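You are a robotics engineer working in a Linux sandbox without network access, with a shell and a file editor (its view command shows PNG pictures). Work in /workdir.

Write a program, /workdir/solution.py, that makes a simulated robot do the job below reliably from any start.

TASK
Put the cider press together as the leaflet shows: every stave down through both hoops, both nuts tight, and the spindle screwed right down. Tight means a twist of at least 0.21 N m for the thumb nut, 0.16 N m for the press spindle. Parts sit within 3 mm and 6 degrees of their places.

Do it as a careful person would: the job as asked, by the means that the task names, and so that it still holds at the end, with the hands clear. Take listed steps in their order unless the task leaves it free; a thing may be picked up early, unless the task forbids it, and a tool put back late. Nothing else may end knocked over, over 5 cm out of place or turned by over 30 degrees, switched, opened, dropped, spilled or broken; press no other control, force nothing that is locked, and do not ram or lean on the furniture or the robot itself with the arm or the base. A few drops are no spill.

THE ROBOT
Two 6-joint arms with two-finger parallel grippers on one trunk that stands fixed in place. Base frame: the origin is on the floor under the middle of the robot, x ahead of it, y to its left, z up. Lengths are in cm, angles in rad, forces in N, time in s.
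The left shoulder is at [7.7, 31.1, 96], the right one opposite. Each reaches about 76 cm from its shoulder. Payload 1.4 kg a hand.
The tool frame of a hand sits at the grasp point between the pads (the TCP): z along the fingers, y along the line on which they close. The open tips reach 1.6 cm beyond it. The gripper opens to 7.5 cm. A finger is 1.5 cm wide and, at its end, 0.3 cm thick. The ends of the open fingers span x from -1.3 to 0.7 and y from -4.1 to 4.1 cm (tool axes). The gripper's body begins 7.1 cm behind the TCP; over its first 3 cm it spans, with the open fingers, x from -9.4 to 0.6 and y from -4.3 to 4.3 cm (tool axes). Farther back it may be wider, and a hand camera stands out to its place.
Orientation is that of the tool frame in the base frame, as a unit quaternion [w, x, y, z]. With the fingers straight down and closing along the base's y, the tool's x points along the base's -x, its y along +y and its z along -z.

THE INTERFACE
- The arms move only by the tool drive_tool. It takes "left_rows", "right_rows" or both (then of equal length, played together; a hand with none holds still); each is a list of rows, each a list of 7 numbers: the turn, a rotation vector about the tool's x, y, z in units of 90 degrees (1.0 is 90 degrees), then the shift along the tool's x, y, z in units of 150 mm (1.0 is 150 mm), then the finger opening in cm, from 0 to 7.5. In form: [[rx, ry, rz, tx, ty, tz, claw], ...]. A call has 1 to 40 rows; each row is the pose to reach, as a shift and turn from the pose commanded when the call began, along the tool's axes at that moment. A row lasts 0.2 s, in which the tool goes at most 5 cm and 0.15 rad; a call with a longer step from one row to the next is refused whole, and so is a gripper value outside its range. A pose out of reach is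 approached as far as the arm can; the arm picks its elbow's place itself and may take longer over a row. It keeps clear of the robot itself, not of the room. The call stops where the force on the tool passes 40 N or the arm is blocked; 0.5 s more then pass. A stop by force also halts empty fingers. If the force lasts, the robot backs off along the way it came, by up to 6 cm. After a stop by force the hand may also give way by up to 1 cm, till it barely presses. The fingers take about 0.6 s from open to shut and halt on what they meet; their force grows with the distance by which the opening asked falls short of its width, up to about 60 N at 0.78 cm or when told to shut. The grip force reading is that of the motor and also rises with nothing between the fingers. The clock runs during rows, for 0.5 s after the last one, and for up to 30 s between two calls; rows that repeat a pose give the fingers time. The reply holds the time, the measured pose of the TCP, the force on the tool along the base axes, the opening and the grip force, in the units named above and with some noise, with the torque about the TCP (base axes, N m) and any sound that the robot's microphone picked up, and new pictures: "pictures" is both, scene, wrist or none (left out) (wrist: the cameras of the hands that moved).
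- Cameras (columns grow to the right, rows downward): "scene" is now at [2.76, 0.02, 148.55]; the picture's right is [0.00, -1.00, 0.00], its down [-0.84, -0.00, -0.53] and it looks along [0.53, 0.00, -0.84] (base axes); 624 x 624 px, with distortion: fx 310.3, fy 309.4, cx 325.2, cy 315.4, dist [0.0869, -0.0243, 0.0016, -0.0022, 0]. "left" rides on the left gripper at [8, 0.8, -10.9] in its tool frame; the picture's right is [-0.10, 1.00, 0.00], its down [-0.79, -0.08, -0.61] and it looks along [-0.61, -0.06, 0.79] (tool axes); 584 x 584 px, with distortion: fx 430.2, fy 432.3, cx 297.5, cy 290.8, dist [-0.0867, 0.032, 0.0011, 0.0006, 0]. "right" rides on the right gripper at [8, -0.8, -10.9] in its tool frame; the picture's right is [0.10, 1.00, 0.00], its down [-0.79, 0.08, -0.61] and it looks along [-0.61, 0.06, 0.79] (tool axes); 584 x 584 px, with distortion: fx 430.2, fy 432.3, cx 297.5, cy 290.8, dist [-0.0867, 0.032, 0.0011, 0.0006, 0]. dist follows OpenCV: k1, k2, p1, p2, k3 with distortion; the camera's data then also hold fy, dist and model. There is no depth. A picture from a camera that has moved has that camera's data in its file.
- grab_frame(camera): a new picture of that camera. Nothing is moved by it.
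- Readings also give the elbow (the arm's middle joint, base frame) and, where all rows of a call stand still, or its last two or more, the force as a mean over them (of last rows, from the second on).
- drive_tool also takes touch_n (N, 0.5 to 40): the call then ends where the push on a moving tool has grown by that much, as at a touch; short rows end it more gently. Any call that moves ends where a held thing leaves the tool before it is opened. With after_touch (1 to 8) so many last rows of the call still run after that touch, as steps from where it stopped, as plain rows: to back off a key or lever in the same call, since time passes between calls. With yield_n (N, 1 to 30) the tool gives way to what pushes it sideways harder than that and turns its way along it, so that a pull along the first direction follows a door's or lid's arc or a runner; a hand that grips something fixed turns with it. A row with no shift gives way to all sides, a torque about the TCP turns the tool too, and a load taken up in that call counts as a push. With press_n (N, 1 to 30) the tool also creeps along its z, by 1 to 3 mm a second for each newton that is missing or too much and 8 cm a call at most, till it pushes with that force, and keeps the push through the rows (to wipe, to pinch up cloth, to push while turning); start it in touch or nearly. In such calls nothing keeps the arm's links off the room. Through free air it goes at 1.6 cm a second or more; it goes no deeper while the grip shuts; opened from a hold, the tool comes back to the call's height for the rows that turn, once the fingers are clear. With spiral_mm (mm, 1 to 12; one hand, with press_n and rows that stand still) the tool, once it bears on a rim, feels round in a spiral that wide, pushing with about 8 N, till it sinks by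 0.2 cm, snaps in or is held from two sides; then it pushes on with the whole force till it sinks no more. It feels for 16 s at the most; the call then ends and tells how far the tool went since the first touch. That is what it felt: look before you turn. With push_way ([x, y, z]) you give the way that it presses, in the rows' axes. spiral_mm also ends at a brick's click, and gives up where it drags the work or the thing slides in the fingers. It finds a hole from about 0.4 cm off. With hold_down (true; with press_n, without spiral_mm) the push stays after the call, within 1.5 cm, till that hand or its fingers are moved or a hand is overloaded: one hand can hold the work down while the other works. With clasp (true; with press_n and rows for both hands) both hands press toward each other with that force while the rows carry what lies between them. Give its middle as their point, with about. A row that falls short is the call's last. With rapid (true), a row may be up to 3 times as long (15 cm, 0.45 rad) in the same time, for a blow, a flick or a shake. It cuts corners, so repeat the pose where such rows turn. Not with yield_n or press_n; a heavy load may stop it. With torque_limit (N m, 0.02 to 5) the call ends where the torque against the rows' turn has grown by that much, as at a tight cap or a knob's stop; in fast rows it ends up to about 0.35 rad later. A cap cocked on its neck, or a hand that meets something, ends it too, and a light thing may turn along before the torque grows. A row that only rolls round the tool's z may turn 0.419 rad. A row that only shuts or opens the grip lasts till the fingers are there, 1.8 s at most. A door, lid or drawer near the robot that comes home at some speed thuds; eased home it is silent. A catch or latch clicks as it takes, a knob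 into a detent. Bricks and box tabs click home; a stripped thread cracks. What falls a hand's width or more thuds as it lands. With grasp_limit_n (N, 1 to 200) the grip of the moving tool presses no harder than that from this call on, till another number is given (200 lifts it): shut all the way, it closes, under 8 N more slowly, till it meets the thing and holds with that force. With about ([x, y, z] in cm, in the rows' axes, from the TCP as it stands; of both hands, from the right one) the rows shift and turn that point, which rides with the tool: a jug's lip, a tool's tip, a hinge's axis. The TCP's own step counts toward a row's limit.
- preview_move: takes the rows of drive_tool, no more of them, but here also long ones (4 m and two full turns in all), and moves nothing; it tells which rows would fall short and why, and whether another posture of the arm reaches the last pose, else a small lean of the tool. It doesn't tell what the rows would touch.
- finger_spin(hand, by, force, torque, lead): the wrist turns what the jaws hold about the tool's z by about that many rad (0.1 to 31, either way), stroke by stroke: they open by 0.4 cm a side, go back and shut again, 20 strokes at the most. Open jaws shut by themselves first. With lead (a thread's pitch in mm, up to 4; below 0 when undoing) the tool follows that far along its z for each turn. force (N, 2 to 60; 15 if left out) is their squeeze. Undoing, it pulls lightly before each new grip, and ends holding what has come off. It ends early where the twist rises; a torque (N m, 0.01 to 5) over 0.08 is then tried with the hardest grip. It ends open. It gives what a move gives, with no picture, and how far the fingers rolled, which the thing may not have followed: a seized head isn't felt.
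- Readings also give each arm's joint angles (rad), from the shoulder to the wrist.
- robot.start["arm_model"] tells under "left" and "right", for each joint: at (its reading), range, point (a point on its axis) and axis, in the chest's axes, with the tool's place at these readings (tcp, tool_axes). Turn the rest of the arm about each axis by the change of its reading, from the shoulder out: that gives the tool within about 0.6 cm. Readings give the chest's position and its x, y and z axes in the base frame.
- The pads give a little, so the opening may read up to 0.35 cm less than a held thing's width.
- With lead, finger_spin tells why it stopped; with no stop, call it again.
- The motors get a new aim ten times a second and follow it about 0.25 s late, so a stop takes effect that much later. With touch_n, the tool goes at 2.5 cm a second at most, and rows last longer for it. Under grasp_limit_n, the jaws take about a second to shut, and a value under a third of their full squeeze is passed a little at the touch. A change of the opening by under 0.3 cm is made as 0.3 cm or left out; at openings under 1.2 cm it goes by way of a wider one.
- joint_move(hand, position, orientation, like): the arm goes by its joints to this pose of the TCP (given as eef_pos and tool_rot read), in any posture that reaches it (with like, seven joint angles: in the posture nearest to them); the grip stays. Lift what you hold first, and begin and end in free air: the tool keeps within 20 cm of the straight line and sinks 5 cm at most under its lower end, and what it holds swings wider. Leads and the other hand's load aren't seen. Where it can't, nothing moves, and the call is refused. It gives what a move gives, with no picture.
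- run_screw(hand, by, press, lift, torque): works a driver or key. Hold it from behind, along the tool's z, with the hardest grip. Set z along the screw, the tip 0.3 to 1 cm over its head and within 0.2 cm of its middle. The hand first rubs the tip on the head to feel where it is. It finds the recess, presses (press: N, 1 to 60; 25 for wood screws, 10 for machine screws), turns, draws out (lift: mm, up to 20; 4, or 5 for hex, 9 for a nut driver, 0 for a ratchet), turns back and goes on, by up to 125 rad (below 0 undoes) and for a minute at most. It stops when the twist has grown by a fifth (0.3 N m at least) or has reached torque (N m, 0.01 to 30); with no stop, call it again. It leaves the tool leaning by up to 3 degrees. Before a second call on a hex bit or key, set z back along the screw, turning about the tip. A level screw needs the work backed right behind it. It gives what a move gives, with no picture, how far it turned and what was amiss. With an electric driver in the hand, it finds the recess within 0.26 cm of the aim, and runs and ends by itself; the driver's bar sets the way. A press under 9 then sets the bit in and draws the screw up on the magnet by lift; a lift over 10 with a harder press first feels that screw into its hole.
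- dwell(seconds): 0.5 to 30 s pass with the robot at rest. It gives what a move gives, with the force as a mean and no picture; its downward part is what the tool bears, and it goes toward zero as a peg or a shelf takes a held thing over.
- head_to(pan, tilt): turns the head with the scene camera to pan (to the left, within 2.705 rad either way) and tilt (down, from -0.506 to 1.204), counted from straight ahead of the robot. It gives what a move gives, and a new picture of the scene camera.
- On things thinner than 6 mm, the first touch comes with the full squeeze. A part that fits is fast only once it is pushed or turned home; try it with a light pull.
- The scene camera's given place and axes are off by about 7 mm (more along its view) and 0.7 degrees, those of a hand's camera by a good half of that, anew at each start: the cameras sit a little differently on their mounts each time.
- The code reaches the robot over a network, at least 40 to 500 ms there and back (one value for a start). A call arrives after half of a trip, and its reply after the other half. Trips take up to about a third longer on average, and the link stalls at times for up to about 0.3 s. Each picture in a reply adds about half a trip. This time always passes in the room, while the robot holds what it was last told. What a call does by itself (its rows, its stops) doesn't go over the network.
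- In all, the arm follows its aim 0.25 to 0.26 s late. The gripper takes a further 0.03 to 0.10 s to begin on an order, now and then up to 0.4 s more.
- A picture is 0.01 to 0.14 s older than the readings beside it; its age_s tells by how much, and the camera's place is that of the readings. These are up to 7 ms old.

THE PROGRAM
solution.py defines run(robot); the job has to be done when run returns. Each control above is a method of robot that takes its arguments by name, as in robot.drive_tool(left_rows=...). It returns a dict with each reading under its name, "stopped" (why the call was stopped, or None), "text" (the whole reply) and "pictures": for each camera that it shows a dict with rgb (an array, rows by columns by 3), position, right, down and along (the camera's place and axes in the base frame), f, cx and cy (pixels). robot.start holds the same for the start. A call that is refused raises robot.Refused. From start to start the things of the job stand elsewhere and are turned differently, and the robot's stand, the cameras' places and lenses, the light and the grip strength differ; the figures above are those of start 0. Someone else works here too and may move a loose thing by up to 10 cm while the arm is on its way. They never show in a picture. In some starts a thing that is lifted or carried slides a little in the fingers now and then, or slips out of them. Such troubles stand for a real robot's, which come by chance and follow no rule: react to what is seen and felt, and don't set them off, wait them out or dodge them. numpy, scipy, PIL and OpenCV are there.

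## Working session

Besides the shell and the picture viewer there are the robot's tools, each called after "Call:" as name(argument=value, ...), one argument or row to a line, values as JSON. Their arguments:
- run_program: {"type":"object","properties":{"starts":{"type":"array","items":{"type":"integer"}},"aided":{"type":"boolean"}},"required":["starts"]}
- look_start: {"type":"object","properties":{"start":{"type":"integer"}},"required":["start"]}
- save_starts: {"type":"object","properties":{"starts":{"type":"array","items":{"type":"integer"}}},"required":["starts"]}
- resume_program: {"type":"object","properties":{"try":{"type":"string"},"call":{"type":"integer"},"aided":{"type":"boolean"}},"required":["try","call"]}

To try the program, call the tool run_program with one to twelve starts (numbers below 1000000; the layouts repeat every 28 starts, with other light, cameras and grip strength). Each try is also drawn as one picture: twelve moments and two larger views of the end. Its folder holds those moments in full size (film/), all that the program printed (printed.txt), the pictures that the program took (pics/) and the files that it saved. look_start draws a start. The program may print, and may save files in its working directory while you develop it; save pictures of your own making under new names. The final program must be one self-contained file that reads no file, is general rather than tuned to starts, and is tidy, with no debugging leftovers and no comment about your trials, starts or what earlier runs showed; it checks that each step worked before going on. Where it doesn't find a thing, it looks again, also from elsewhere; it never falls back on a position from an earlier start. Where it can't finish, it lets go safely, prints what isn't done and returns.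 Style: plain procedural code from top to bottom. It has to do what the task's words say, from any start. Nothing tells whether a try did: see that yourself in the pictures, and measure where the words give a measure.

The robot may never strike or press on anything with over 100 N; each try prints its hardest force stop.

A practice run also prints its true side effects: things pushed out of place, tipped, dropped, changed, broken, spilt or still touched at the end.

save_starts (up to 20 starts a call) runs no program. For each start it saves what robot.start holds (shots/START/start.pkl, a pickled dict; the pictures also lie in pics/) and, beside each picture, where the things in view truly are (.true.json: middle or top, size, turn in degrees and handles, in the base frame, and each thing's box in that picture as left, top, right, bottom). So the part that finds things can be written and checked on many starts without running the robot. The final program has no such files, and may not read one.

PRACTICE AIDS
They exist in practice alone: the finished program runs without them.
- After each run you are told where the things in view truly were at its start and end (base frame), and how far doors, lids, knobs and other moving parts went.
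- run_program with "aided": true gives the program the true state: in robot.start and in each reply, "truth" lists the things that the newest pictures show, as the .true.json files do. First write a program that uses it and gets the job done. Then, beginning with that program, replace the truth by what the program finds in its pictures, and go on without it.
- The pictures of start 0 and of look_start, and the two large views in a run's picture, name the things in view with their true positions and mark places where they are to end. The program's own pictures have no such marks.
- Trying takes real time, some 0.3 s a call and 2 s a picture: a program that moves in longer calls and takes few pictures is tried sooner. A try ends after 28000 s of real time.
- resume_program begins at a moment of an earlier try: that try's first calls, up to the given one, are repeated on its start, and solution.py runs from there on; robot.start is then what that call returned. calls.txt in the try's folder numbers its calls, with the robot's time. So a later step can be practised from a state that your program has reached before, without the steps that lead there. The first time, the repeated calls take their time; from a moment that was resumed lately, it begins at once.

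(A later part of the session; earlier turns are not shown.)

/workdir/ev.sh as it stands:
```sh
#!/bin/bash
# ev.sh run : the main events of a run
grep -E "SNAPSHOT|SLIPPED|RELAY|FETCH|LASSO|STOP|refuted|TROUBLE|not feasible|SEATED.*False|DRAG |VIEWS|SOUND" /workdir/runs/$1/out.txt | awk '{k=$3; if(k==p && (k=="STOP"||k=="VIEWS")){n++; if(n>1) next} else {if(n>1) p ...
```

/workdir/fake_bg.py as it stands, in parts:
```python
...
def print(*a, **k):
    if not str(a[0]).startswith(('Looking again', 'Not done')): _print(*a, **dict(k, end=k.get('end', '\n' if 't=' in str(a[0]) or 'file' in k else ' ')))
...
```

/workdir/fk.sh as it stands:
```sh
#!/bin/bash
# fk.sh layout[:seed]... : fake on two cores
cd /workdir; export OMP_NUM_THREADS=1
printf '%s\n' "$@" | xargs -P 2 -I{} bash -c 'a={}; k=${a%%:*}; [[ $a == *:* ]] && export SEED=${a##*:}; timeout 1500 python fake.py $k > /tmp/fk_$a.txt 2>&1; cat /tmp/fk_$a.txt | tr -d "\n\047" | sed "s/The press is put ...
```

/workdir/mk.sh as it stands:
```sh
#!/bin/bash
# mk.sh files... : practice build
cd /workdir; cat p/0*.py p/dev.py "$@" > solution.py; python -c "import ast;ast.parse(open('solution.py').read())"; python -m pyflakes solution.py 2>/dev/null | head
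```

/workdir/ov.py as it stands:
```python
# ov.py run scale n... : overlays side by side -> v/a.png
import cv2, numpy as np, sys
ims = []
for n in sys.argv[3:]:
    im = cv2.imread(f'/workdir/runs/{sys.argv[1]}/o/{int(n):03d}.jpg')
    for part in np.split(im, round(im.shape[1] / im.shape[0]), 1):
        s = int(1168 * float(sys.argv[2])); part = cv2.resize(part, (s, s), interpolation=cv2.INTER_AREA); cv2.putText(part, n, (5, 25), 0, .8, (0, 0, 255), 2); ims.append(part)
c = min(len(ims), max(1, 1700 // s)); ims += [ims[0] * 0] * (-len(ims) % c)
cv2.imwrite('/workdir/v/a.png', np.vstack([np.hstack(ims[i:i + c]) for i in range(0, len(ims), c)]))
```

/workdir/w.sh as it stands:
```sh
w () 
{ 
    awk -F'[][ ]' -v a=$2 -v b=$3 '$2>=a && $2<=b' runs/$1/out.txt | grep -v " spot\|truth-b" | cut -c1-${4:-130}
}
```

```bash
cd /workdir; rm -rf p_038; cp -r p p_038; ./mk.sh; timeout 500 ./fk.sh 3:1 9:2 2>&1 | cut -c1-200; python -c "print([364+k for k in (2,3,5,9,10,13,15,17,19,20,21,23)])"
```

```text
3 1 OK    t=1105 calls=388 pics=226 cpu=50 awk 0.0 drags 1 relays [spindle] minworth 0.25 drops [1.2] strokes [200, 120, 200, 150] 
9 2 OK    t=1185 calls=435 pics=245 cpu=112 awk 3.8 drags 3 relays [plunger, sleeve, hoop, beam] minworth 0.49 drops [1.2, 0.6] strokes [130, 150, 130, 130] 
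[366, 367, 369, 373, 374, 377, 379, 381, 383, 384, 385, 387]
```

Call:
run_program(
  starts=[366,367,369,373,374,377,379,381,383,384,385,387],
  aided=true,
)

```text
start 366: the program ran to its end; ended at 1949 s after 871 calls; force stops 1, the hardest at 40 N; side effects: none; picture: runs/038_start366/film.png
truly, at the start (base frame, cm): press pan middle [63.2, -1.1, 83.0], turned -100.0 degrees; hoop frame middle [70.1, -30.7, 77.1], turned 134.0 degrees; stave middle [43.4, 39.4, 79.1], turned -89.0 degrees; stave middle [43.5, 34.8, 79.1], turned -89.0 degrees; stave middle [43.6, 30.2, 79.1], turned -89.0 degrees; stave middle [43.7, 25.6, 79.1], turned -89.0 degrees; stave middle [43.9, 21.0, 79.1], turned -89.0 degrees; stave middle [48.6, 39.6, 79.1], turned -89.0 degrees; stave middle [48.7, 35.0, 79.1], turned -89.0 degrees; stave middle [48.8, 30.4, 79.1], turned -89.0 degrees; stave middle [48.9, 25.8, 79.1], turned -89.0 degrees; stave middle [49.0, 21.2, 79.1], turned -89.0 degrees; wooden plunger middle [44.6, -44.7, 79.2], turned 18.0 degrees; crossbeam middle [62.6, 26.2, 75.1], turned -78.0 degrees; spacer sleeve middle [54.6, -17.6, 76.8], turned -55.0 degrees; spacer sleeve middle [49.2, -13.7, 76.8], turned -81.0 degrees
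truly, at the end (base frame, cm): press pan middle [50.4, 5.1, 83.0], turned -95.0 degrees; hoop frame middle [51.8, 5.0, 80.1], turned -94.0 degrees; stave middle [56.6, 6.2, 81.5], turned -77.0 degrees; stave middle [47.0, 3.8, 81.5], turned 104.0 degrees; stave middle [54.4, 0.8, 81.5], turned -148.0 degrees; stave middle [51.4, 0.0, 81.5], turned -4.0 degrees; stave middle [56.4, 3.1, 81.5], turned -113.0 degrees; stave middle [52.1, 10.0, 81.5], turned 176.0 degrees; stave middle [47.1, 6.9, 81.5], turned -112.0 degrees; stave middle [48.6, 1.2, 81.5], turned -40.0 degrees; stave middle [49.1, 9.2, 81.5], turned 32.0 degrees; stave middle [55.0, 8.8, 81.5], turned -41.0 degrees; wooden plunger middle [51.7, 4.8, 82.2], turned 45.0 degrees; crossbeam middle [51.8, 5.0, 89.9], turned 85.0 degrees; spacer sleeve middle [51.1, -3.5, 86.0], turned 17.0 degrees; spacer sleeve middle [52.5, 13.4, 86.0], turned -26.0 degrees
The press is put together.

start 367: the program ran to its end; ended at 1676 s after 800 calls; force stops 0; side effects: none; picture: runs/038_start367/film.png
truly, at the start (base frame, cm): press pan middle [55.1, 0.4, 83.0], turned -173.0 degrees; hoop frame middle [63.2, -27.6, 77.1], turned 93.0 degrees; stave middle [39.7, 44.1, 79.1], turned -95.0 degrees; stave middle [39.3, 39.5, 79.1], turned -95.0 degrees; stave middle [38.9, 34.9, 79.1], turned -95.0 degrees; stave middle [38.5, 30.4, 79.1], turned -95.0 degrees; stave middle [38.0, 25.8, 79.1], turned -95.0 degrees; stave middle [44.9, 43.6, 79.1], turned -95.0 degrees; stave middle [44.5, 39.0, 79.1], turned -95.0 degrees; stave middle [44.1, 34.5, 79.1], turned -95.0 degrees; stave middle [43.6, 29.9, 79.1], turned -95.0 degrees; stave middle [43.2, 25.3, 79.1], turned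 -95.0 degrees; wooden plunger middle [41.0, -32.1, 79.2], turned 77.0 degrees; crossbeam middle [53.0, 23.1, 75.1], turned -79.0 degrees; spacer sleeve middle [53.2, -33.4, 76.8], turned -95.0 degrees; spacer sleeve middle [33.6, -22.9, 76.8], turned 154.0 degrees
truly, at the end (base frame, cm): press pan middle [44.6, 3.9, 83.0], turned 109.0 degrees; hoop frame middle [43.3, 3.4, 80.1], turned 109.0 degrees; stave middle [48.2, 3.5, 81.5], turned 91.0 degrees; stave middle [41.6, 8.1, 81.5], turned -161.0 degrees; stave middle [38.2, 3.3, 81.5], turned 91.0 degrees; stave middle [44.9, -1.3, 81.5], turned -161.0 degrees; stave middle [47.4, 0.5, 81.5], turned -125.0 degrees; stave middle [47.2, 6.4, 81.5], turned 127.0 degrees; stave middle [41.8, -1.4, 81.5], turned 163.0 degrees; stave middle [44.7, 8.1, 81.5], turned 163.0 degrees; stave middle [39.3, 0.3, 81.5], turned 127.0 degrees; stave middle [39.2, 6.2, 81.5], turned -125.0 degrees; wooden plunger middle [43.2, 3.3, 82.2], turned 37.0 degrees; crossbeam middle [43.2, 3.5, 89.9], turned -70.0 degrees; spacer sleeve middle [46.1, -4.6, 86.0], turned -31.0 degrees; spacer sleeve middle [40.5, 11.4, 86.0], turned 174.0 degrees
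The press is put together.

start 369: the program ran to its end; ended at 1172 s after 484 calls; force stops 0; side effects: cp stave8 on the floor; picture: runs/038_start369/film.png
truly, at the start (base frame, cm): press pan middle [56.4, -4.0, 83.0], turned -94.0 degrees; hoop frame middle [58.0, -34.1, 77.1], turned -82.0 degrees; stave middle [46.5, 38.1, 79.1], turned -101.0 degrees; stave middle [45.7, 33.6, 79.1], turned -101.0 degrees; stave middle [44.8, 29.1, 79.1], turned -101.0 degrees; stave middle [44.0, 24.5, 79.1], turned -101.0 degrees; stave middle [43.1, 20.0, 79.1], turned -101.0 degrees; stave middle [51.6, 37.2, 79.1], turned -101.0 degrees; stave middle [50.8, 32.6, 79.1], turned -101.0 degrees; stave middle [49.9, 28.1, 79.1], turned -101.0 degrees; stave middle [49.1, 23.6, 79.1], turned -101.0 degrees; stave middle [48.2, 19.1, 79.1], turned -101.0 degrees; wooden plunger middle [37.8, -10.8, 79.2], turned -138.0 degrees; crossbeam middle [68.3, 30.0, 75.1], turned -44.0 degrees; spacer sleeve middle [40.3, -21.6, 76.8], turned 114.0 degrees; spacer sleeve middle [46.7, -26.3, 76.8], turned 145.0 degrees
truly, at the end (base frame, cm): press pan middle [40.2, -0.5, 83.0], turned -101.0 degrees; hoop frame middle [41.6, -0.8, 80.1], turned -101.0 degrees; stave middle [42.5, 4.1, 81.5], turned 169.0 degrees; stave middle [37.9, -4.2, 81.5], turned 133.0 degrees; stave middle [46.0, -3.2, 81.5], turned -119.0 degrees; stave middle [43.7, -5.3, 81.5], turned -155.0 degrees; stave middle [39.5, 3.7, 81.5], turned 25.0 degrees; stave middle [40.7, -5.8, 81.5], turned 169.0 degrees; stave middle [36.6, -1.5, 81.5], turned 97.0 degrees; stave middle [46.5, -0.2, 81.5], turned 97.0 degrees; stave middle [37.2, 1.5, 81.5], turned -119.0 degrees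; wooden plunger middle [50.5, -53.2, 79.2], turned 147.0 degrees; crossbeam middle [68.3, 30.0, 75.1], turned -44.0 degrees; spacer sleeve middle [40.3, -21.6, 76.8], turned 114.0 degrees; spacer sleeve middle [46.7, -26.3, 76.8], turned 145.0 degrees; thumb nut middle [39.1, -27.2, 74.8], turned -111.0 degrees
Trouble: there is no place to put the stave down
Trouble: there is no place to put the stave down
Trouble: the arms are in each other's way
Trouble: there is no place to put the stave down
Trouble: the arms are in each other's way
Trouble: there is no place to put the stave down
Trouble: I cannot find the stave
Trouble: I cannot find the stave
Not done: stave not in place, beam not in place, plunger not in place, spindle not in place, sleeve not in place, sleeve not in place, nut not in place, nut not in place, spindle not tight, nut not tight, nut not tight

start 373: the program ran to its end; ended at 1783 s after 849 calls; force stops 0; side effects: none; picture: runs/038_start373/film.png
truly, at the start (base frame, cm): press pan middle [63.9, 3.1, 83.0], turned -89.0 degrees; hoop frame middle [78.5, -29.5, 77.1], turned -111.0 degrees; stave middle [50.1, 41.2, 79.1], turned -100.0 degrees; stave middle [49.3, 36.7, 79.1], turned -100.0 degrees; stave middle [48.6, 32.1, 79.1], turned -100.0 degrees; stave middle [47.8, 27.6, 79.1], turned -100.0 degrees; stave middle [47.0, 23.1, 79.1], turned -100.0 degrees; stave middle [55.2, 40.3, 79.1], turned -100.0 degrees; stave middle [54.5, 35.8, 79.1], turned -100.0 degrees; stave middle [53.7, 31.3, 79.1], turned -100.0 degrees; stave middle [52.9, 26.7, 79.1], turned -100.0 degrees; stave middle [52.2, 22.2, 79.1], turned -100.0 degrees; wooden plunger middle [48.4, 4.9, 79.2], turned 8.0 degrees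; crossbeam middle [63.7, 26.9, 75.1], turned 99.0 degrees; spacer sleeve middle [47.4, -10.6, 76.8], turned 103.0 degrees; press spindle middle [75.3, 23.9, 78.6], turned -10.0 degrees
truly, at the end (base frame, cm): press pan middle [50.9, 4.0, 83.0], turned -97.0 degrees; hoop frame middle [52.3, 3.8, 80.1], turned -97.0 degrees; stave middle [49.9, 8.1, 81.5], turned -151.0 degrees; stave middle [55.8, 7.4, 81.5], turned 136.0 degrees; stave middle [57.2, 4.7, 81.5], turned -79.0 degrees; stave middle [54.7, -0.6, 81.5], turned -151.0 degrees; stave middle [51.7, -1.2, 81.5], turned 172.0 degrees; stave middle [48.8, 0.1, 81.5], turned 137.0 degrees; stave middle [52.9, 8.7, 81.5], turned 172.0 degrees; stave middle [47.8, 5.9, 81.5], turned -115.0 degrees; stave middle [47.4, 2.8, 81.5], turned 100.0 degrees; stave middle [56.8, 1.7, 81.5], turned -115.0 degrees; wooden plunger middle [52.2, 3.7, 82.2], turned 106.0 degrees; crossbeam middle [52.3, 3.9, 89.9], turned 82.0 degrees; spacer sleeve middle [51.2, -4.6, 86.0], turned 51.0 degrees; spacer sleeve middle [53.3, 12.3, 86.0], turned 102.0 degrees
The press is put together.

start 374: the program ran to its end; ended at 1858 s after 877 calls; force stops 0; side effects: none; picture: runs/038_start374/film.png
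truly, at the start (base frame, cm): press pan middle [67.7, -13.7, 83.0], turned -86.0 degrees; hoop frame middle [69.3, -46.2, 77.1], turned 9.0 degrees; stave middle [48.2, 29.7, 79.1], turned -93.0 degrees; stave middle [47.9, 25.1, 79.1], turned -93.0 degrees; stave middle [47.7, 20.5, 79.1], turned -93.0 degrees; stave middle [47.4, 15.9, 79.1], turned -93.0 degrees; stave middle [47.1, 11.3, 79.1], turned -93.0 degrees; stave middle [53.4, 29.4, 79.1], turned -93.0 degrees; stave middle [53.1, 24.8, 79.1], turned -93.0 degrees; stave middle [52.9, 20.2, 79.1], turned -93.0 degrees; stave middle [52.6, 15.6, 79.1], turned -93.0 degrees; stave middle [52.3, 11.0, 79.1], turned -93.0 degrees; wooden plunger middle [48.0, -0.9, 79.2], turned 145.0 degrees; crossbeam middle [73.6, 25.6, 75.1], turned -127.0 degrees; spacer sleeve middle [55.1, -48.1, 76.8], turned 22.0 degrees; spacer sleeve middle [47.4, -13.0, 76.8], turned -175.0 degrees
truly, at the end (base frame, cm): press pan middle [48.4, -6.1, 83.0], turned -92.0 degrees; hoop frame middle [49.8, -6.1, 80.1], turned 88.0 degrees; stave middle [45.0, -7.5, 81.5], turned 106.0 degrees; stave middle [54.6, -4.7, 81.5], turned -74.0 degrees; stave middle [49.6, -11.1, 81.5], turned -2.0 degrees; stave middle [52.9, -2.2, 81.5], turned -38.0 degrees; stave middle [47.0, -2.0, 81.5], turned -146.0 degrees; stave middle [52.6, -10.2, 81.5], turned -146.0 degrees; stave middle [54.5, -7.8, 81.5], turned -110.0 degrees; stave middle [45.1, -4.4, 81.5], turned -110.0 degrees; stave middle [46.8, -10.1, 81.5], turned -38.0 degrees; stave middle [50.0, -1.1, 81.5], turned -2.0 degrees; wooden plunger middle [49.7, -6.2, 82.2], turned -171.0 degrees; crossbeam middle [49.8, -6.1, 89.9], turned 88.0 degrees; spacer sleeve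 middle [49.5, -14.7, 86.0], turned 49.0 degrees; spacer sleeve middle [50.1, 2.3, 86.0], turned -117.0 degrees
The press is put together.

start 377: the program ran to its end; ended at 1666 s after 853 calls; force stops 0; side effects: none; picture: runs/038_start377/film.png
truly, at the start (base frame, cm): press pan middle [55.3, 1.5, 83.0], turned 179.0 degrees; hoop frame middle [66.6, -38.8, 77.1], turned -43.0 degrees; stave middle [38.0, 41.2, 79.1], turned -89.0 degrees; stave middle [38.0, 36.6, 79.1], turned -89.0 degrees; stave middle [38.1, 32.0, 79.1], turned -89.0 degrees; stave middle [38.2, 27.4, 79.1], turned -89.0 degrees; stave middle [38.2, 22.8, 79.1], turned -89.0 degrees; stave middle [43.2, 41.3, 79.1], turned -89.0 degrees; stave middle [43.2, 36.7, 79.1], turned -89.0 degrees; stave middle [43.3, 32.1, 79.1], turned -89.0 degrees; stave middle [43.4, 27.5, 79.1], turned -89.0 degrees; stave middle [43.4, 22.9, 79.1], turned -89.0 degrees; wooden plunger middle [35.7, -12.3, 79.2], turned 8.0 degrees; crossbeam middle [59.4, 32.6, 75.1], turned 168.0 degrees; spacer sleeve middle [61.8, -17.3, 76.8], turned -39.0 degrees; spacer sleeve middle [42.1, -39.6, 76.8], turned 5.0 degrees
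truly, at the end (base frame, cm): press pan middle [43.9, 2.4, 83.0], turned 165.0 degrees; hoop frame middle [43.6, 1.0, 80.1], turned -15.0 degrees; stave middle [38.8, 2.4, 81.5], turned 75.0 degrees; stave middle [43.4, 6.0, 81.5], turned -177.0 degrees; stave middle [46.4, 5.2, 81.5], turned 147.0 degrees; stave middle [48.4, -0.3, 81.5], turned -105.0 degrees; stave middle [46.8, -2.8, 81.5], turned -141.0 degrees; stave middle [40.9, -3.1, 81.5], turned 147.0 degrees; stave middle [48.3, 2.8, 81.5], turned 111.0 degrees; stave middle [38.9, -0.8, 81.5], turned 111.0 degrees; stave middle [40.5, 5.0, 81.5], turned -141.0 degrees; stave middle [43.9, -3.9, 81.5], turned 3.0 degrees; wooden plunger middle [43.5, 1.0, 82.2], turned 127.0 degrees; crossbeam middle [43.5, 1.1, 89.9], turned 165.0 degrees; spacer sleeve middle [51.8, -1.2, 86.0], turned -24.0 degrees; spacer sleeve middle [35.4, 3.3, 86.0], turned 65.0 degrees
The press is put together.

start 379: the program ran to its end; ended at 1698 s after 837 calls; force stops 0; side effects: none; picture: runs/038_start379/film.png
truly, at the start (base frame, cm): press pan middle [57.7, -4.6, 83.0], turned -13.0 degrees; hoop frame middle [67.8, -28.5, 77.1], turned -90.0 degrees; stave middle [43.9, 30.7, 79.1], turned -79.0 degrees; stave middle [44.8, 26.2, 79.1], turned -79.0 degrees; stave middle [45.7, 21.6, 79.1], turned -79.0 degrees; stave middle [46.5, 17.1, 79.1], turned -79.0 degrees; stave middle [47.4, 12.6, 79.1], turned -79.0 degrees; stave middle [49.0, 31.7, 79.1], turned -79.0 degrees; stave middle [49.9, 27.2, 79.1], turned -79.0 degrees; stave middle [50.8, 22.7, 79.1], turned -79.0 degrees; stave middle [51.6, 18.1, 79.1], turned -79.0 degrees; stave middle [52.5, 13.6, 79.1], turned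 -79.0 degrees; wooden plunger middle [47.7, -28.5, 79.2], turned -97.0 degrees; crossbeam middle [70.3, 25.4, 75.1], turned -6.0 degrees; spacer sleeve middle [44.7, -47.6, 76.8], turned -54.0 degrees; spacer sleeve middle [46.0, -38.9, 76.8], turned -86.0 degrees
truly, at the end (base frame, cm): press pan middle [54.8, -3.5, 83.0], turned -13.0 degrees; hoop frame middle [55.1, -2.2, 80.1], turned -12.0 degrees; stave middle [52.6, -6.5, 81.5], turned -30.0 degrees; stave middle [50.5, -4.2, 81.5], turned -66.0 degrees; stave middle [55.5, -7.2, 81.5], turned 6.0 degrees; stave middle [59.6, -0.2, 81.5], turned -67.0 degrees; stave middle [58.4, -6.0, 81.5], turned -138.0 degrees; stave middle [59.9, -3.3, 81.5], turned -102.0 degrees; stave middle [51.8, 1.5, 81.5], turned -138.0 degrees; stave middle [50.2, -1.2, 81.5], turned -102.0 degrees; stave middle [54.6, 2.8, 81.5], turned 7.0 degrees; stave middle [57.6, 2.1, 81.5], turned -30.0 degrees; wooden plunger middle [55.0, -2.2, 82.2], turned -19.0 degrees; crossbeam middle [55.0, -2.2, 89.9], turned -13.0 degrees; spacer sleeve middle [63.4, -4.1, 86.0], turned -7.0 degrees; spacer sleeve middle [46.8, -0.3, 86.0], turned -114.0 degrees
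The press is put together.

start 381: the program ran to its end; ended at 3361 s after 1213 calls; force stops 0; side effects: none; picture: runs/038_start381/film.png
truly, at the start (base frame, cm): press pan middle [65.1, -7.2, 83.0], turned -160.0 degrees; hoop frame middle [64.3, -36.4, 77.1], turned -99.0 degrees; stave middle [49.7, 29.5, 79.1], turned -86.0 degrees; stave middle [50.1, 24.9, 79.1], turned -86.0 degrees; stave middle [50.4, 20.3, 79.1], turned -86.0 degrees; stave middle [50.7, 15.7, 79.1], turned -86.0 degrees; stave middle [51.0, 11.1, 79.1], turned -86.0 degrees; stave middle [54.9, 29.9, 79.1], turned -86.0 degrees; stave middle [55.2, 25.3, 79.1], turned -86.0 degrees; stave middle [55.6, 20.7, 79.1], turned -86.0 degrees; stave middle [55.9, 16.1, 79.1], turned -86.0 degrees; stave middle [56.2, 11.5, 79.1], turned -86.0 degrees; wooden plunger middle [48.8, -27.3, 79.2], turned 143.0 degrees; crossbeam middle [69.8, 26.0, 75.1], turned -120.0 degrees; spacer sleeve middle [77.4, -32.8, 76.8], turned -56.0 degrees; spacer sleeve middle [48.4, -45.9, 76.8], turned -157.0 degrees
truly, at the end (base frame, cm): press pan middle [53.8, -4.7, 83.0], turned 169.0 degrees; hoop frame middle [53.6, -6.0, 80.1], turned -11.0 degrees; stave middle [49.7, 29.5, 79.1], turned -86.0 degrees; stave middle [50.1, 24.9, 79.1], turned -86.0 degrees; stave middle [50.4, 20.3, 79.1], turned -86.0 degrees; stave middle [52.5, -17.2, 78.5], turned -112.0 degrees; stave middle [51.0, 11.1, 79.1], turned -86.0 degrees; stave middle [54.9, 29.9, 79.1], turned -86.0 degrees; stave middle [55.2, 25.3, 79.1], turned -86.0 degrees; stave middle [55.6, 20.7, 79.1], turned -86.0 degrees; stave middle [55.9, 16.1, 79.1], turned -86.0 degrees; stave middle [56.2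, 11.5, 79.1], turned -86.0 degrees; wooden plunger middle [48.8, -27.3, 79.2], turned 143.0 degrees; crossbeam middle [69.8, 26.0, 75.1], turned -120.0 degrees; spacer sleeve middle [77.4, -32.8, 76.8], turned -56.0 degrees; spacer sleeve middle [48.4, -45.9, 76.8], turned -157.0 degrees
Trouble: the stave does not go in
Trouble: the stave does not go in
Trouble: the stave does not go in
Trouble: the stave does not go in
Trouble: the stave does not go in
Not done: stave not in place, stave not in place, stave not in place, stave not in place, stave not in place, stave not in place, stave not in place, stave not in place, stave not in place, stave not in place, beam not in place, plunger not in place, spindle not in place, sleeve not in place, sleeve not in place, nut not in place, nut not in place, spindle not tight, nut not tight, nut not tight

start 383: the program ran to its end; ended at 1634 s after 741 calls; force stops 0; side effects: none; picture: runs/038_start383/film.png
truly, at the start (base frame, cm): press pan middle [49.1, -1.7, 83.0], turned -90.0 degrees; hoop frame middle [53.0, -26.6, 77.1], turned 112.0 degrees; stave middle [32.2, 39.2, 79.1], turned -91.0 degrees; stave middle [32.1, 34.6, 79.1], turned -91.0 degrees; stave middle [32.0, 30.0, 79.1], turned -91.0 degrees; stave middle [31.9, 25.4, 79.1], turned -91.0 degrees; stave middle [31.9, 20.8, 79.1], turned -91.0 degrees; stave middle [37.4, 39.1, 79.1], turned -91.0 degrees; stave middle [37.3, 34.5, 79.1], turned -91.0 degrees; stave middle [37.2, 29.9, 79.1], turned -91.0 degrees; stave middle [37.1, 25.3, 79.1], turned -91.0 degrees; stave middle [37.1, 20.7, 79.1], turned -91.0 degrees; wooden plunger middle [31.5, -18.6, 79.2], turned -178.0 degrees; crossbeam middle [63.5,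 28.6, 75.1], turned -179.0 degrees; spacer sleeve middle [39.6, -19.8, 76.8], turned 111.0 degrees; spacer sleeve middle [28.8, -40.7, 76.8], turned 63.0 degrees
truly, at the end (base frame, cm): press pan middle [40.6, -1.4, 83.0], turned -98.0 degrees; hoop frame middle [42.0, -1.5, 80.1], turned -98.0 degrees; stave middle [37.5, 0.7, 81.5], turned -116.0 degrees; stave middle [44.3, -5.9, 81.5], turned -152.0 degrees; stave middle [41.3, -6.5, 81.5], turned 172.0 degrees; stave middle [38.5, -5.1, 81.5], turned -44.0 degrees; stave middle [46.5, -3.7, 81.5], turned -116.0 degrees; stave middle [37.1, -2.4, 81.5], turned 100.0 degrees; stave middle [46.9, -0.7, 81.5], turned 100.0 degrees; stave middle [45.5, 2.1, 81.5], turned -44.0 degrees; stave middle [42.7, 3.4, 81.5], turned 173.0 degrees; stave middle [39.7, 2.9, 81.5], turned 28.0 degrees; wooden plunger middle [41.9, -1.5, 82.2], turned -127.0 degrees; crossbeam middle [42.0, -1.6, 89.9], turned 81.0 degrees; spacer sleeve middle [40.7, -9.9, 86.0], turned 177.0 degrees; spacer sleeve middle [43.2, 6.8, 86.0], turned -170.0 degrees
The press is put together.

start 384: the program ran to its end; ended at 1796 s after 835 calls; force stops 1, the hardest at 40 N; side effects: none; picture: runs/038_start384/film.png
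truly, at the start (base frame, cm): press pan middle [46.8, 0.0, 83.0], turned -94.0 degrees; hoop frame middle [76.8, -39.7, 77.1], turned -22.0 degrees; stave middle [44.5, 40.6, 79.1], turned -95.0 degrees; stave middle [44.0, 36.0, 79.1], turned -95.0 degrees; stave middle [43.6, 31.4, 79.1], turned -95.0 degrees; stave middle [43.2, 26.9, 79.1], turned -95.0 degrees; stave middle [42.7, 22.3, 79.1], turned -95.0 degrees; stave middle [49.6, 40.1, 79.1], turned -95.0 degrees; stave middle [49.2, 35.5, 79.1], turned -95.0 degrees; stave middle [48.8, 31.0, 79.1], turned -95.0 degrees; stave middle [48.3, 26.4, 79.1], turned -95.0 degrees; stave middle [47.9, 21.8, 79.1], turned -95.0 degrees; wooden plunger middle [51.6, -29.5, 79.2], turned -116.0 degrees; crossbeam middle [65.4, 29.3, 75.1], turned 5.0 degrees; spacer sleeve middle [65.2, -12.3, 76.8], turned -150.0 degrees; spacer sleeve middle [60.8, -5.2, 76.8], turned -138.0 degrees
truly, at the end (base frame, cm): press pan middle [45.1, 4.0, 83.0], turned -83.0 degrees; hoop frame middle [46.5, 4.1, 80.1], turned -83.0 degrees; stave middle [43.1, 7.8, 81.5], turned -137.0 degrees; stave middle [45.9, 9.0, 81.5], turned -174.0 degrees; stave middle [49.9, 0.4, 81.5], turned -138.0 degrees; stave middle [41.6, 5.0, 81.5], turned 80.0 degrees; stave middle [51.4, 3.1, 81.5], turned -101.0 degrees; stave middle [51.0, 6.2, 81.5], turned 115.0 degrees; stave middle [48.9, 8.4, 81.5], turned 151.0 degrees; stave middle [42.0, 2.0, 81.5], turned 115.0 degrees; stave middle [44.0, -0.3, 81.5], turned -29.0 degrees; stave middle [47.1, -0.9, 81.5], turned 7.0 degrees; wooden plunger middle [46.5, 4.2, 82.2], turned -129.0 degrees; crossbeam middle [46.4, 4.2, 89.9], turned -83.0 degrees; spacer sleeve middle [45.5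, 12.6, 86.0], turned -141.0 degrees; spacer sleeve middle [47.5, -4.3, 86.0], turned -174.0 degrees
The press is put together.

start 385: the program ran to its end; ended at 2166 s after 976 calls; force stops 0; side effects: none; picture: runs/038_start385/film.png
truly, at the start (base frame, cm): press pan middle [64.9, -7.1, 83.0], turned -96.0 degrees; hoop frame middle [73.8, -42.9, 77.1], turned -152.0 degrees; stave middle [44.8, 27.7, 79.1], turned -84.0 degrees; stave middle [45.3, 23.1, 79.1], turned -84.0 degrees; stave middle [45.7, 18.5, 79.1], turned -84.0 degrees; stave middle [46.2, 13.9, 79.1], turned -84.0 degrees; stave middle [46.7, 9.4, 79.1], turned -84.0 degrees; stave middle [50.0, 28.2, 79.1], turned -84.0 degrees; stave middle [50.5, 23.6, 79.1], turned -84.0 degrees; stave middle [50.9, 19.0, 79.1], turned -84.0 degrees; stave middle [51.4, 14.5, 79.1], turned -84.0 degrees; stave middle [51.9, 9.9, 79.1], turned -84.0 degrees; wooden plunger middle [55.5, -27.8, 79.2], turned 78.0 degrees; crossbeam middle [76.3, 26.0, 75.1], turned 60.0 degrees; spacer sleeve middle [50.1, -11.0, 76.8], turned -158.0 degrees; spacer sleeve middle [52.8, -45.2, 76.8], turned 170.0 degrees
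truly, at the end (base frame, cm): press pan middle [50.8, -9.4, 83.0], turned -97.0 degrees; hoop frame middle [52.3, -9.7, 80.1], turned -97.0 degrees; stave middle [48.8, -13.3, 81.5], turned -43.0 degrees; stave middle [55.7, -6.0, 81.5], turned -43.0 degrees; stave middle [51.6, -14.7, 81.5], turned 172.0 degrees; stave middle [57.2, -8.8, 81.5], turned -79.0 degrees; stave middle [56.8, -11.8, 81.5], turned -115.0 degrees; stave middle [47.3, -10.7, 81.5], turned -79.0 degrees; stave middle [47.8, -7.5, 81.5], turned -115.0 degrees; stave middle [54.7, -14.1, 81.5], turned -151.0 degrees; stave middle [49.9, -5.3, 81.5], turned -151.0 degrees; stave middle [52.9, -4.7, 81.5], turned -7.0 degrees; wooden plunger middle [52.2, -9.7, 82.2], turned 160.0 degrees; crossbeam middle [52.2, -9.7, 89.9], turned 82.0 degrees; spacer sleeve middle [53.4, -1.2, 86.0], turned -119.0 degrees; spacer sleeve middle [51.1, -18.0, 86.0], turned 163.0 degrees
Looking again: the beam has slipped out
The press is put together.

start 387: the program ran to its end; ended at 1463 s after 724 calls; force stops 0; side effects: none; picture: runs/038_start387/film.png
truly, at the start (base frame, cm): press pan middle [47.1, -3.0, 83.0], turned -90.0 degrees; hoop frame middle [61.6, -40.3, 77.1], turned -76.0 degrees; stave middle [41.7, 39.7, 79.1], turned -78.0 degrees; stave middle [42.6, 35.2, 79.1], turned -78.0 degrees; stave middle [43.6, 30.7, 79.1], turned -78.0 degrees; stave middle [44.6, 26.2, 79.1], turned -78.0 degrees; stave middle [45.6, 21.8, 79.1], turned -78.0 degrees; stave middle [46.7, 40.8, 79.1], turned -78.0 degrees; stave middle [47.7, 36.4, 79.1], turned -78.0 degrees; stave middle [48.7, 31.9, 79.1], turned -78.0 degrees; stave middle [49.7, 27.4, 79.1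], turned -78.0 degrees; stave middle [50.7, 22.9, 79.1], turned -78.0 degrees; wooden plunger middle [35.2, -21.3, 79.2], turned -129.0 degrees; crossbeam middle [32.4, 12.7, 75.1], turned -82.0 degrees; spacer sleeve middle [36.2, -40.7, 76.8], turned 70.0 degrees; spacer sleeve middle [33.1, -11.8, 76.8], turned 108.0 degrees
truly, at the end (base frame, cm): press pan middle [43.3, 3.0, 83.0], turned -69.0 degrees; hoop frame middle [44.7, 3.5, 80.1], turned -69.0 degrees; stave middle [42.8, 8.2, 81.5], turned -159.0 degrees; stave middle [48.9, 0.8, 81.5], turned -122.0 degrees; stave middle [43.4, -1.4, 81.5], turned -15.0 degrees; stave middle [46.4, -1.2, 81.5], turned 21.0 degrees; stave middle [40.4, 6.2, 81.5], turned -123.0 degrees; stave middle [49.6, 3.7, 81.5], turned 93.0 degrees; stave middle [39.6, 3.2, 81.5], turned 93.0 degrees; stave middle [40.8, 0.4, 81.5], turned -51.0 degrees; stave middle [45.9, 8.3, 81.5], turned -15.0 degrees; stave middle [48.5, 6.7, 81.5], turned -50.0 degrees; wooden plunger middle [44.5, 3.5, 82.2], turned 162.0 degrees; crossbeam middle [44.6, 3.6, 89.9], turned -69.0 degrees; spacer sleeve middle [47.7, -4.4, 86.0], turned 136.0 degrees; spacer sleeve middle [41.6, 11.5, 86.0], turned 57.0 degrees
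The press is put together.
```

```bash
cd /workdir; source w.sh; ./ev.sh 038_start381 | grep -v "VIEWS\|\.\.\. " | head -24; n=$(grep "SNAPSHOT hoop" runs/038_start381/out.txt | head -1 | tr -d '[' | cut -d' ' -f1); w 038_start381 $n $((n+50)) 150 | head -60
```

```text
[39 61] SNAPSHOT survey call 39 real 164 cpu 16
[39 61] DRAG 8.50 [-11.59 3.11 0.00] (left 0.02)
[56 115] DRAG 8.50 [-0.78 2.90 0.00] (left 0.02)
[74 158] SNAPSHOT pan call 74 real 411 cpu 56
[103 217] SNAPSHOT hoop call 103 real 563 cpu 60
[372 899] TROUBLE Traceback (most recent call last):
[377 913] SNAPSHOT pan call 377 real 1693 cpu 280
[377 913] SNAPSHOT hoop call 377 real 1693 cpu 280
[591 1545] TROUBLE Traceback (most recent call last):
[596 1558] SNAPSHOT pan call 596 real 2458 cpu 487
[596 1558] SNAPSHOT hoop call 596 real 2458 cpu 487
[794 2131] TROUBLE Traceback (most recent call last):
[799 2144] SNAPSHOT pan call 799 real 3034 cpu 678
[799 2144] SNAPSHOT hoop call 799 real 3034 cpu 678
[1001 2742] TROUBLE Traceback (most recent call last):
[1007 2758] SNAPSHOT pan call 1007 real 3622 cpu 884
[1007 2758] SNAPSHOT hoop call 1007 real 3622 cpu 884
[1212 3355] TROUBLE Traceback (most recent call last):
[1213 3361] SNAPSHOT end call 1213 real 4200 cpu 1091
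[103 217]   see27 l+r hoo:2505/0.56 pan:652/0.52 |u|=2.1
[103 217] SEATED hoop True (0.06 0.10 0.00)
[103 217] SNAPSHOT hoop call 103 real 563 cpu 60
[103 217] slots (-9 0.22 0.69 0.59 0.63 0.61 0.46 0.58 0.51 0.54)
[103 217] PLAN stave right 0.82 2.30 0.00 52.43
[106 227]   see28 r sta:106/0.51 rac:76/0.64 sta:58/0.40 sta:108/0.46 sta:35/0.47 sta:83/0.39 sta:136/0.35 sta:64/0.34 sta:137/0.36 sta:63/0.52 sta:37
[108 229]   see29 r sta:118/0.54 rac:97/0.63 sta:54/0.30 sta:160/0.42 sta:28/0.42 sta:79/0.37 sta:156/0.36 sta:32/0.35 sta:126/0.40 sta:26/0.42 pan:22
[109 232] at grip stave [0.40 0.25 0.57 0.02 -0.01 -0.00] (-4.50 -6.40 -0.20)
[110 233] width 2.18 2.30 4.10 59.00
[115 243]   see30 r+l sta:230/0.54 pan:569/0.50 hoo:1285/0.56 |u|=2.3
[118 246]   see31 r+l sta:226/0.59 pan:606/0.51 hoo:1243/0.56 |u|=2.4
[118 246] over stave (0.23 7.16 0.01)
[119 248] near stave (0.20 6.82 0.01)
[121 251] near stave (0.22 6.74 0.01)
[123 254] near stave (0.13 6.63 0.00)
[125 260] felt stave (0.68 5.94 0.02) (-1.10 0.60 4.50)
[127 260]   see32 r+l sta:226/0.52 pan:622/0.52 hoo:1254/0.56 |u|=3.7
[127 260] in stave (0.26 6.05 0.02) True
[131 262]   see33 r+l sta:228/0.56 pan:615/0.51 hoo:1245/0.56 |u|=2.6
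[131 262] over stave (0.17 6.67 0.02)
[132 264] near stave (0.13 6.47 0.01)
[134 267] near stave (0.15 6.60 0.01)
[136 270] near stave (0.13 6.57 0.00)
[138 276] felt stave (0.51 5.85 0.02) (-0.10 0.00 4.60)
[140 276]   see34 r+l sta:225/0.52 pan:622/0.52 hoo:1237/0.56 |u|=2.7
[140 276] in stave (0.23 6.02 0.01) True
[144 279]   see35 r+l sta:229/0.54 pan:619/0.52 hoo:1238/0.56 |u|=1.6
[144 279] over stave (0.13 6.59 0.02)
[145 281] near stave (0.02 6.40 0.01)
[146 284] felt stave (0.34 5.73 0.01) (-2.10 -0.90 4.10)
[148 284]   see36 r+l sta:222/0.53 pan:624/0.52 hoo:1234/0.57 |u|=2.1
[148 284] in stave (0.10 5.92 0.01) True
[152 287]   see37 r+l sta:228/0.51 pan:619/0.51 hoo:1233/0.56 |u|=1.4
[152 287] over stave (0.20 6.70 0.02)
[153 288] near stave (0.11 6.43 0.01)
```

```bash
cd /workdir; ./ev.sh 038_start369 | grep -v "VIEWS\|\.\.\. " | head -24
```

```text
[43 72] SNAPSHOT survey call 43 real 168 cpu 15
[43 72] RELAY plunger right 0.92 [37.90 -10.73 74.01] [51.09 -53.51 74.00]
[56 122] DRAG -8.50 [-12.00 0.00 0.00] (left 0.02)
[73 168] DRAG 8.50 [-15.00 0.00 0.00] (left 0.02)
[91 223] SNAPSHOT pan call 91 real 652 cpu 73
[119 279] SNAPSHOT hoop call 119 real 729 cpu 76
[199 436] TROUBLE Traceback (most recent call last):
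[202 446] TROUBLE Traceback (most recent call last):
[202 446] SNAPSHOT pan call 202 real 1061 cpu 114
[202 446] SNAPSHOT hoop call 202 real 1061 cpu 114
[202 446] TROUBLE Traceback (most recent call last):
[205 465] TROUBLE Traceback (most recent call last):
[205 465] SNAPSHOT pan call 205 real 1110 cpu 130
[205 465] SNAPSHOT hoop call 205 real 1110 cpu 130
[205 465] TROUBLE Traceback (most recent call last):
[208 484] TROUBLE Traceback (most recent call last):
[208 484] SNAPSHOT pan call 208 real 1154 cpu 146
[208 484] SNAPSHOT hoop call 208 real 1154 cpu 146
[369 841] SOUND {'heard': 'thud'}
[415 967] TROUBLE Traceback (most recent call last):
[482 1163] TROUBLE Traceback (most recent call last):
[484 1172] SNAPSHOT end call 484 real 2241 cpu 322
```

```bash
cd /workdir; source w.sh; w 038_start381 153 372 110 | grep -v "  see" | awk '{k=$3; if(k!="near" && k!="over") print}' | head -70; OMP_NUM_THREADS=1 python ov.py 038_start381 0.7 32 36
```

```text
[154 292] felt stave (0.39 5.77 0.01) (-2.20 -1.70 5.40)
[156 292] in stave (0.15 5.98 0.01) True
[162 300] felt stave (0.45 5.78 0.02) (-2.00 -2.10 4.90)
[164 300] in stave (0.16 5.98 0.01) True
[171 312] PLAN stave right 0.67 1.20 0.00 52.53
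[181 334]   VIEWS 3 stave (right right) ()
[181 334] PLAN stave right 0.56 1.20 0.00 57.51
[187 352]   VIEWS 4 stave (right right) ()
[187 352] PLAN stave right 0.43 1.20 0.00 55.01
[193 369]   VIEWS 5 stave (right right) ()
[193 369] PLAN stave right 0.33 1.20 0.00 55.01
[199 385]   VIEWS 6 stave (right right) ()
[199 385] PLAN stave right 0.13 1.20 0.00 57.50
[205 404]   VIEWS 7 stave (right right) ()
[205 404] PLAN stave right 0.01 1.20 0.00 62.50
[211 423]   VIEWS 8 stave (right right) ()
[211 423] PLAN stave right -0.03 1.20 0.00 55.00
[218 447]   VIEWS 9 stave (right left) ()
[218 447] PLAN stave right -0.06 1.20 0.00 60.00
[225 470]   VIEWS 10 stave (right right) ()
[225 470] PLAN stave right -0.42 1.20 0.00 49.99
[231 485]   VIEWS 11 stave (right right) ()
[231 485] PLAN stave right -0.31 1.20 0.00 52.49
[237 502]   VIEWS 12 stave (right right) ()
[237 502] PLAN stave right -0.45 1.20 0.00 59.99
[243 521]   VIEWS 13 stave (right right) ()
[243 521] PLAN stave right -0.58 1.20 0.00 62.49
[249 539]   VIEWS 14 stave (right right) ()
[249 539] PLAN stave right -0.67 1.20 0.00 54.99
[256 562]   VIEWS 15 stave (right left) ()
[256 562] PLAN stave right -0.78 1.20 0.00 52.49
[266 591]   VIEWS 16 stave (right right) ()
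[266 591] PLAN stave right -0.79 1.20 0.00 54.99
[274 609]   VIEWS 17 stave (right right) ()
[274 609] PLAN stave right -0.89 1.20 0.00 59.99
[280 624]   VIEWS 18 stave (right right) ()
[280 624] PLAN stave right -1.30 1.20 0.00 54.99
[286 641]   VIEWS 19 stave (right right) ()
[286 641] PLAN stave right -1.18 1.20 0.00 49.99
[292 656]   VIEWS 20 stave (right right) ()
[292 656] PLAN stave right -1.26 1.20 0.00 54.99
[298 673]   VIEWS 21 stave (right right) ()
[298 673] PLAN stave right -1.47 1.20 0.00 62.49
[304 687]   VIEWS 22 stave (right right) ()
[304 687] PLAN stave right -1.66 1.20 0.00 49.99
[311 708]   VIEWS 23 stave (right left) ()
[311 708] PLAN stave right -1.71 1.20 0.00 59.99
[318 731]   VIEWS 24 stave (right right) ()
[318 731] PLAN stave right -1.93 1.20 0.00 59.99
[324 747]   VIEWS 25 stave (right right) ()
[324 747] PLAN stave right -1.80 1.20 0.00 49.99
[330 764]   VIEWS 26 stave (right right) ()
[330 764] PLAN stave right -1.78 1.20 0.00 59.99
[337 786]   VIEWS 27 stave (right left) ()
[337 786] PLAN stave right -2.13 1.20 0.00 59.98
[344 809]   VIEWS 28 stave (right right) ()
[344 809] PLAN stave right -2.78 1.20 0.00 52.49
[351 832]   VIEWS 29 stave (right left) ()
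[351 832] PLAN stave right -2.31 1.20 0.00 57.48
[358 857]   VIEWS 30 stave (right right) ()
[358 857] PLAN stave right -2.59 1.20 0.00 49.98
[364 874]   VIEWS 31 stave (right right) ()
[364 874] PLAN stave right -2.42 1.20 0.00 59.98
[370 889]   VIEWS 32 stave (right right) ()
[370 889] PLAN stave right -2.84 1.20 0.00 67.48
[372 899] TROUBLE Traceback (most recent call last):
```

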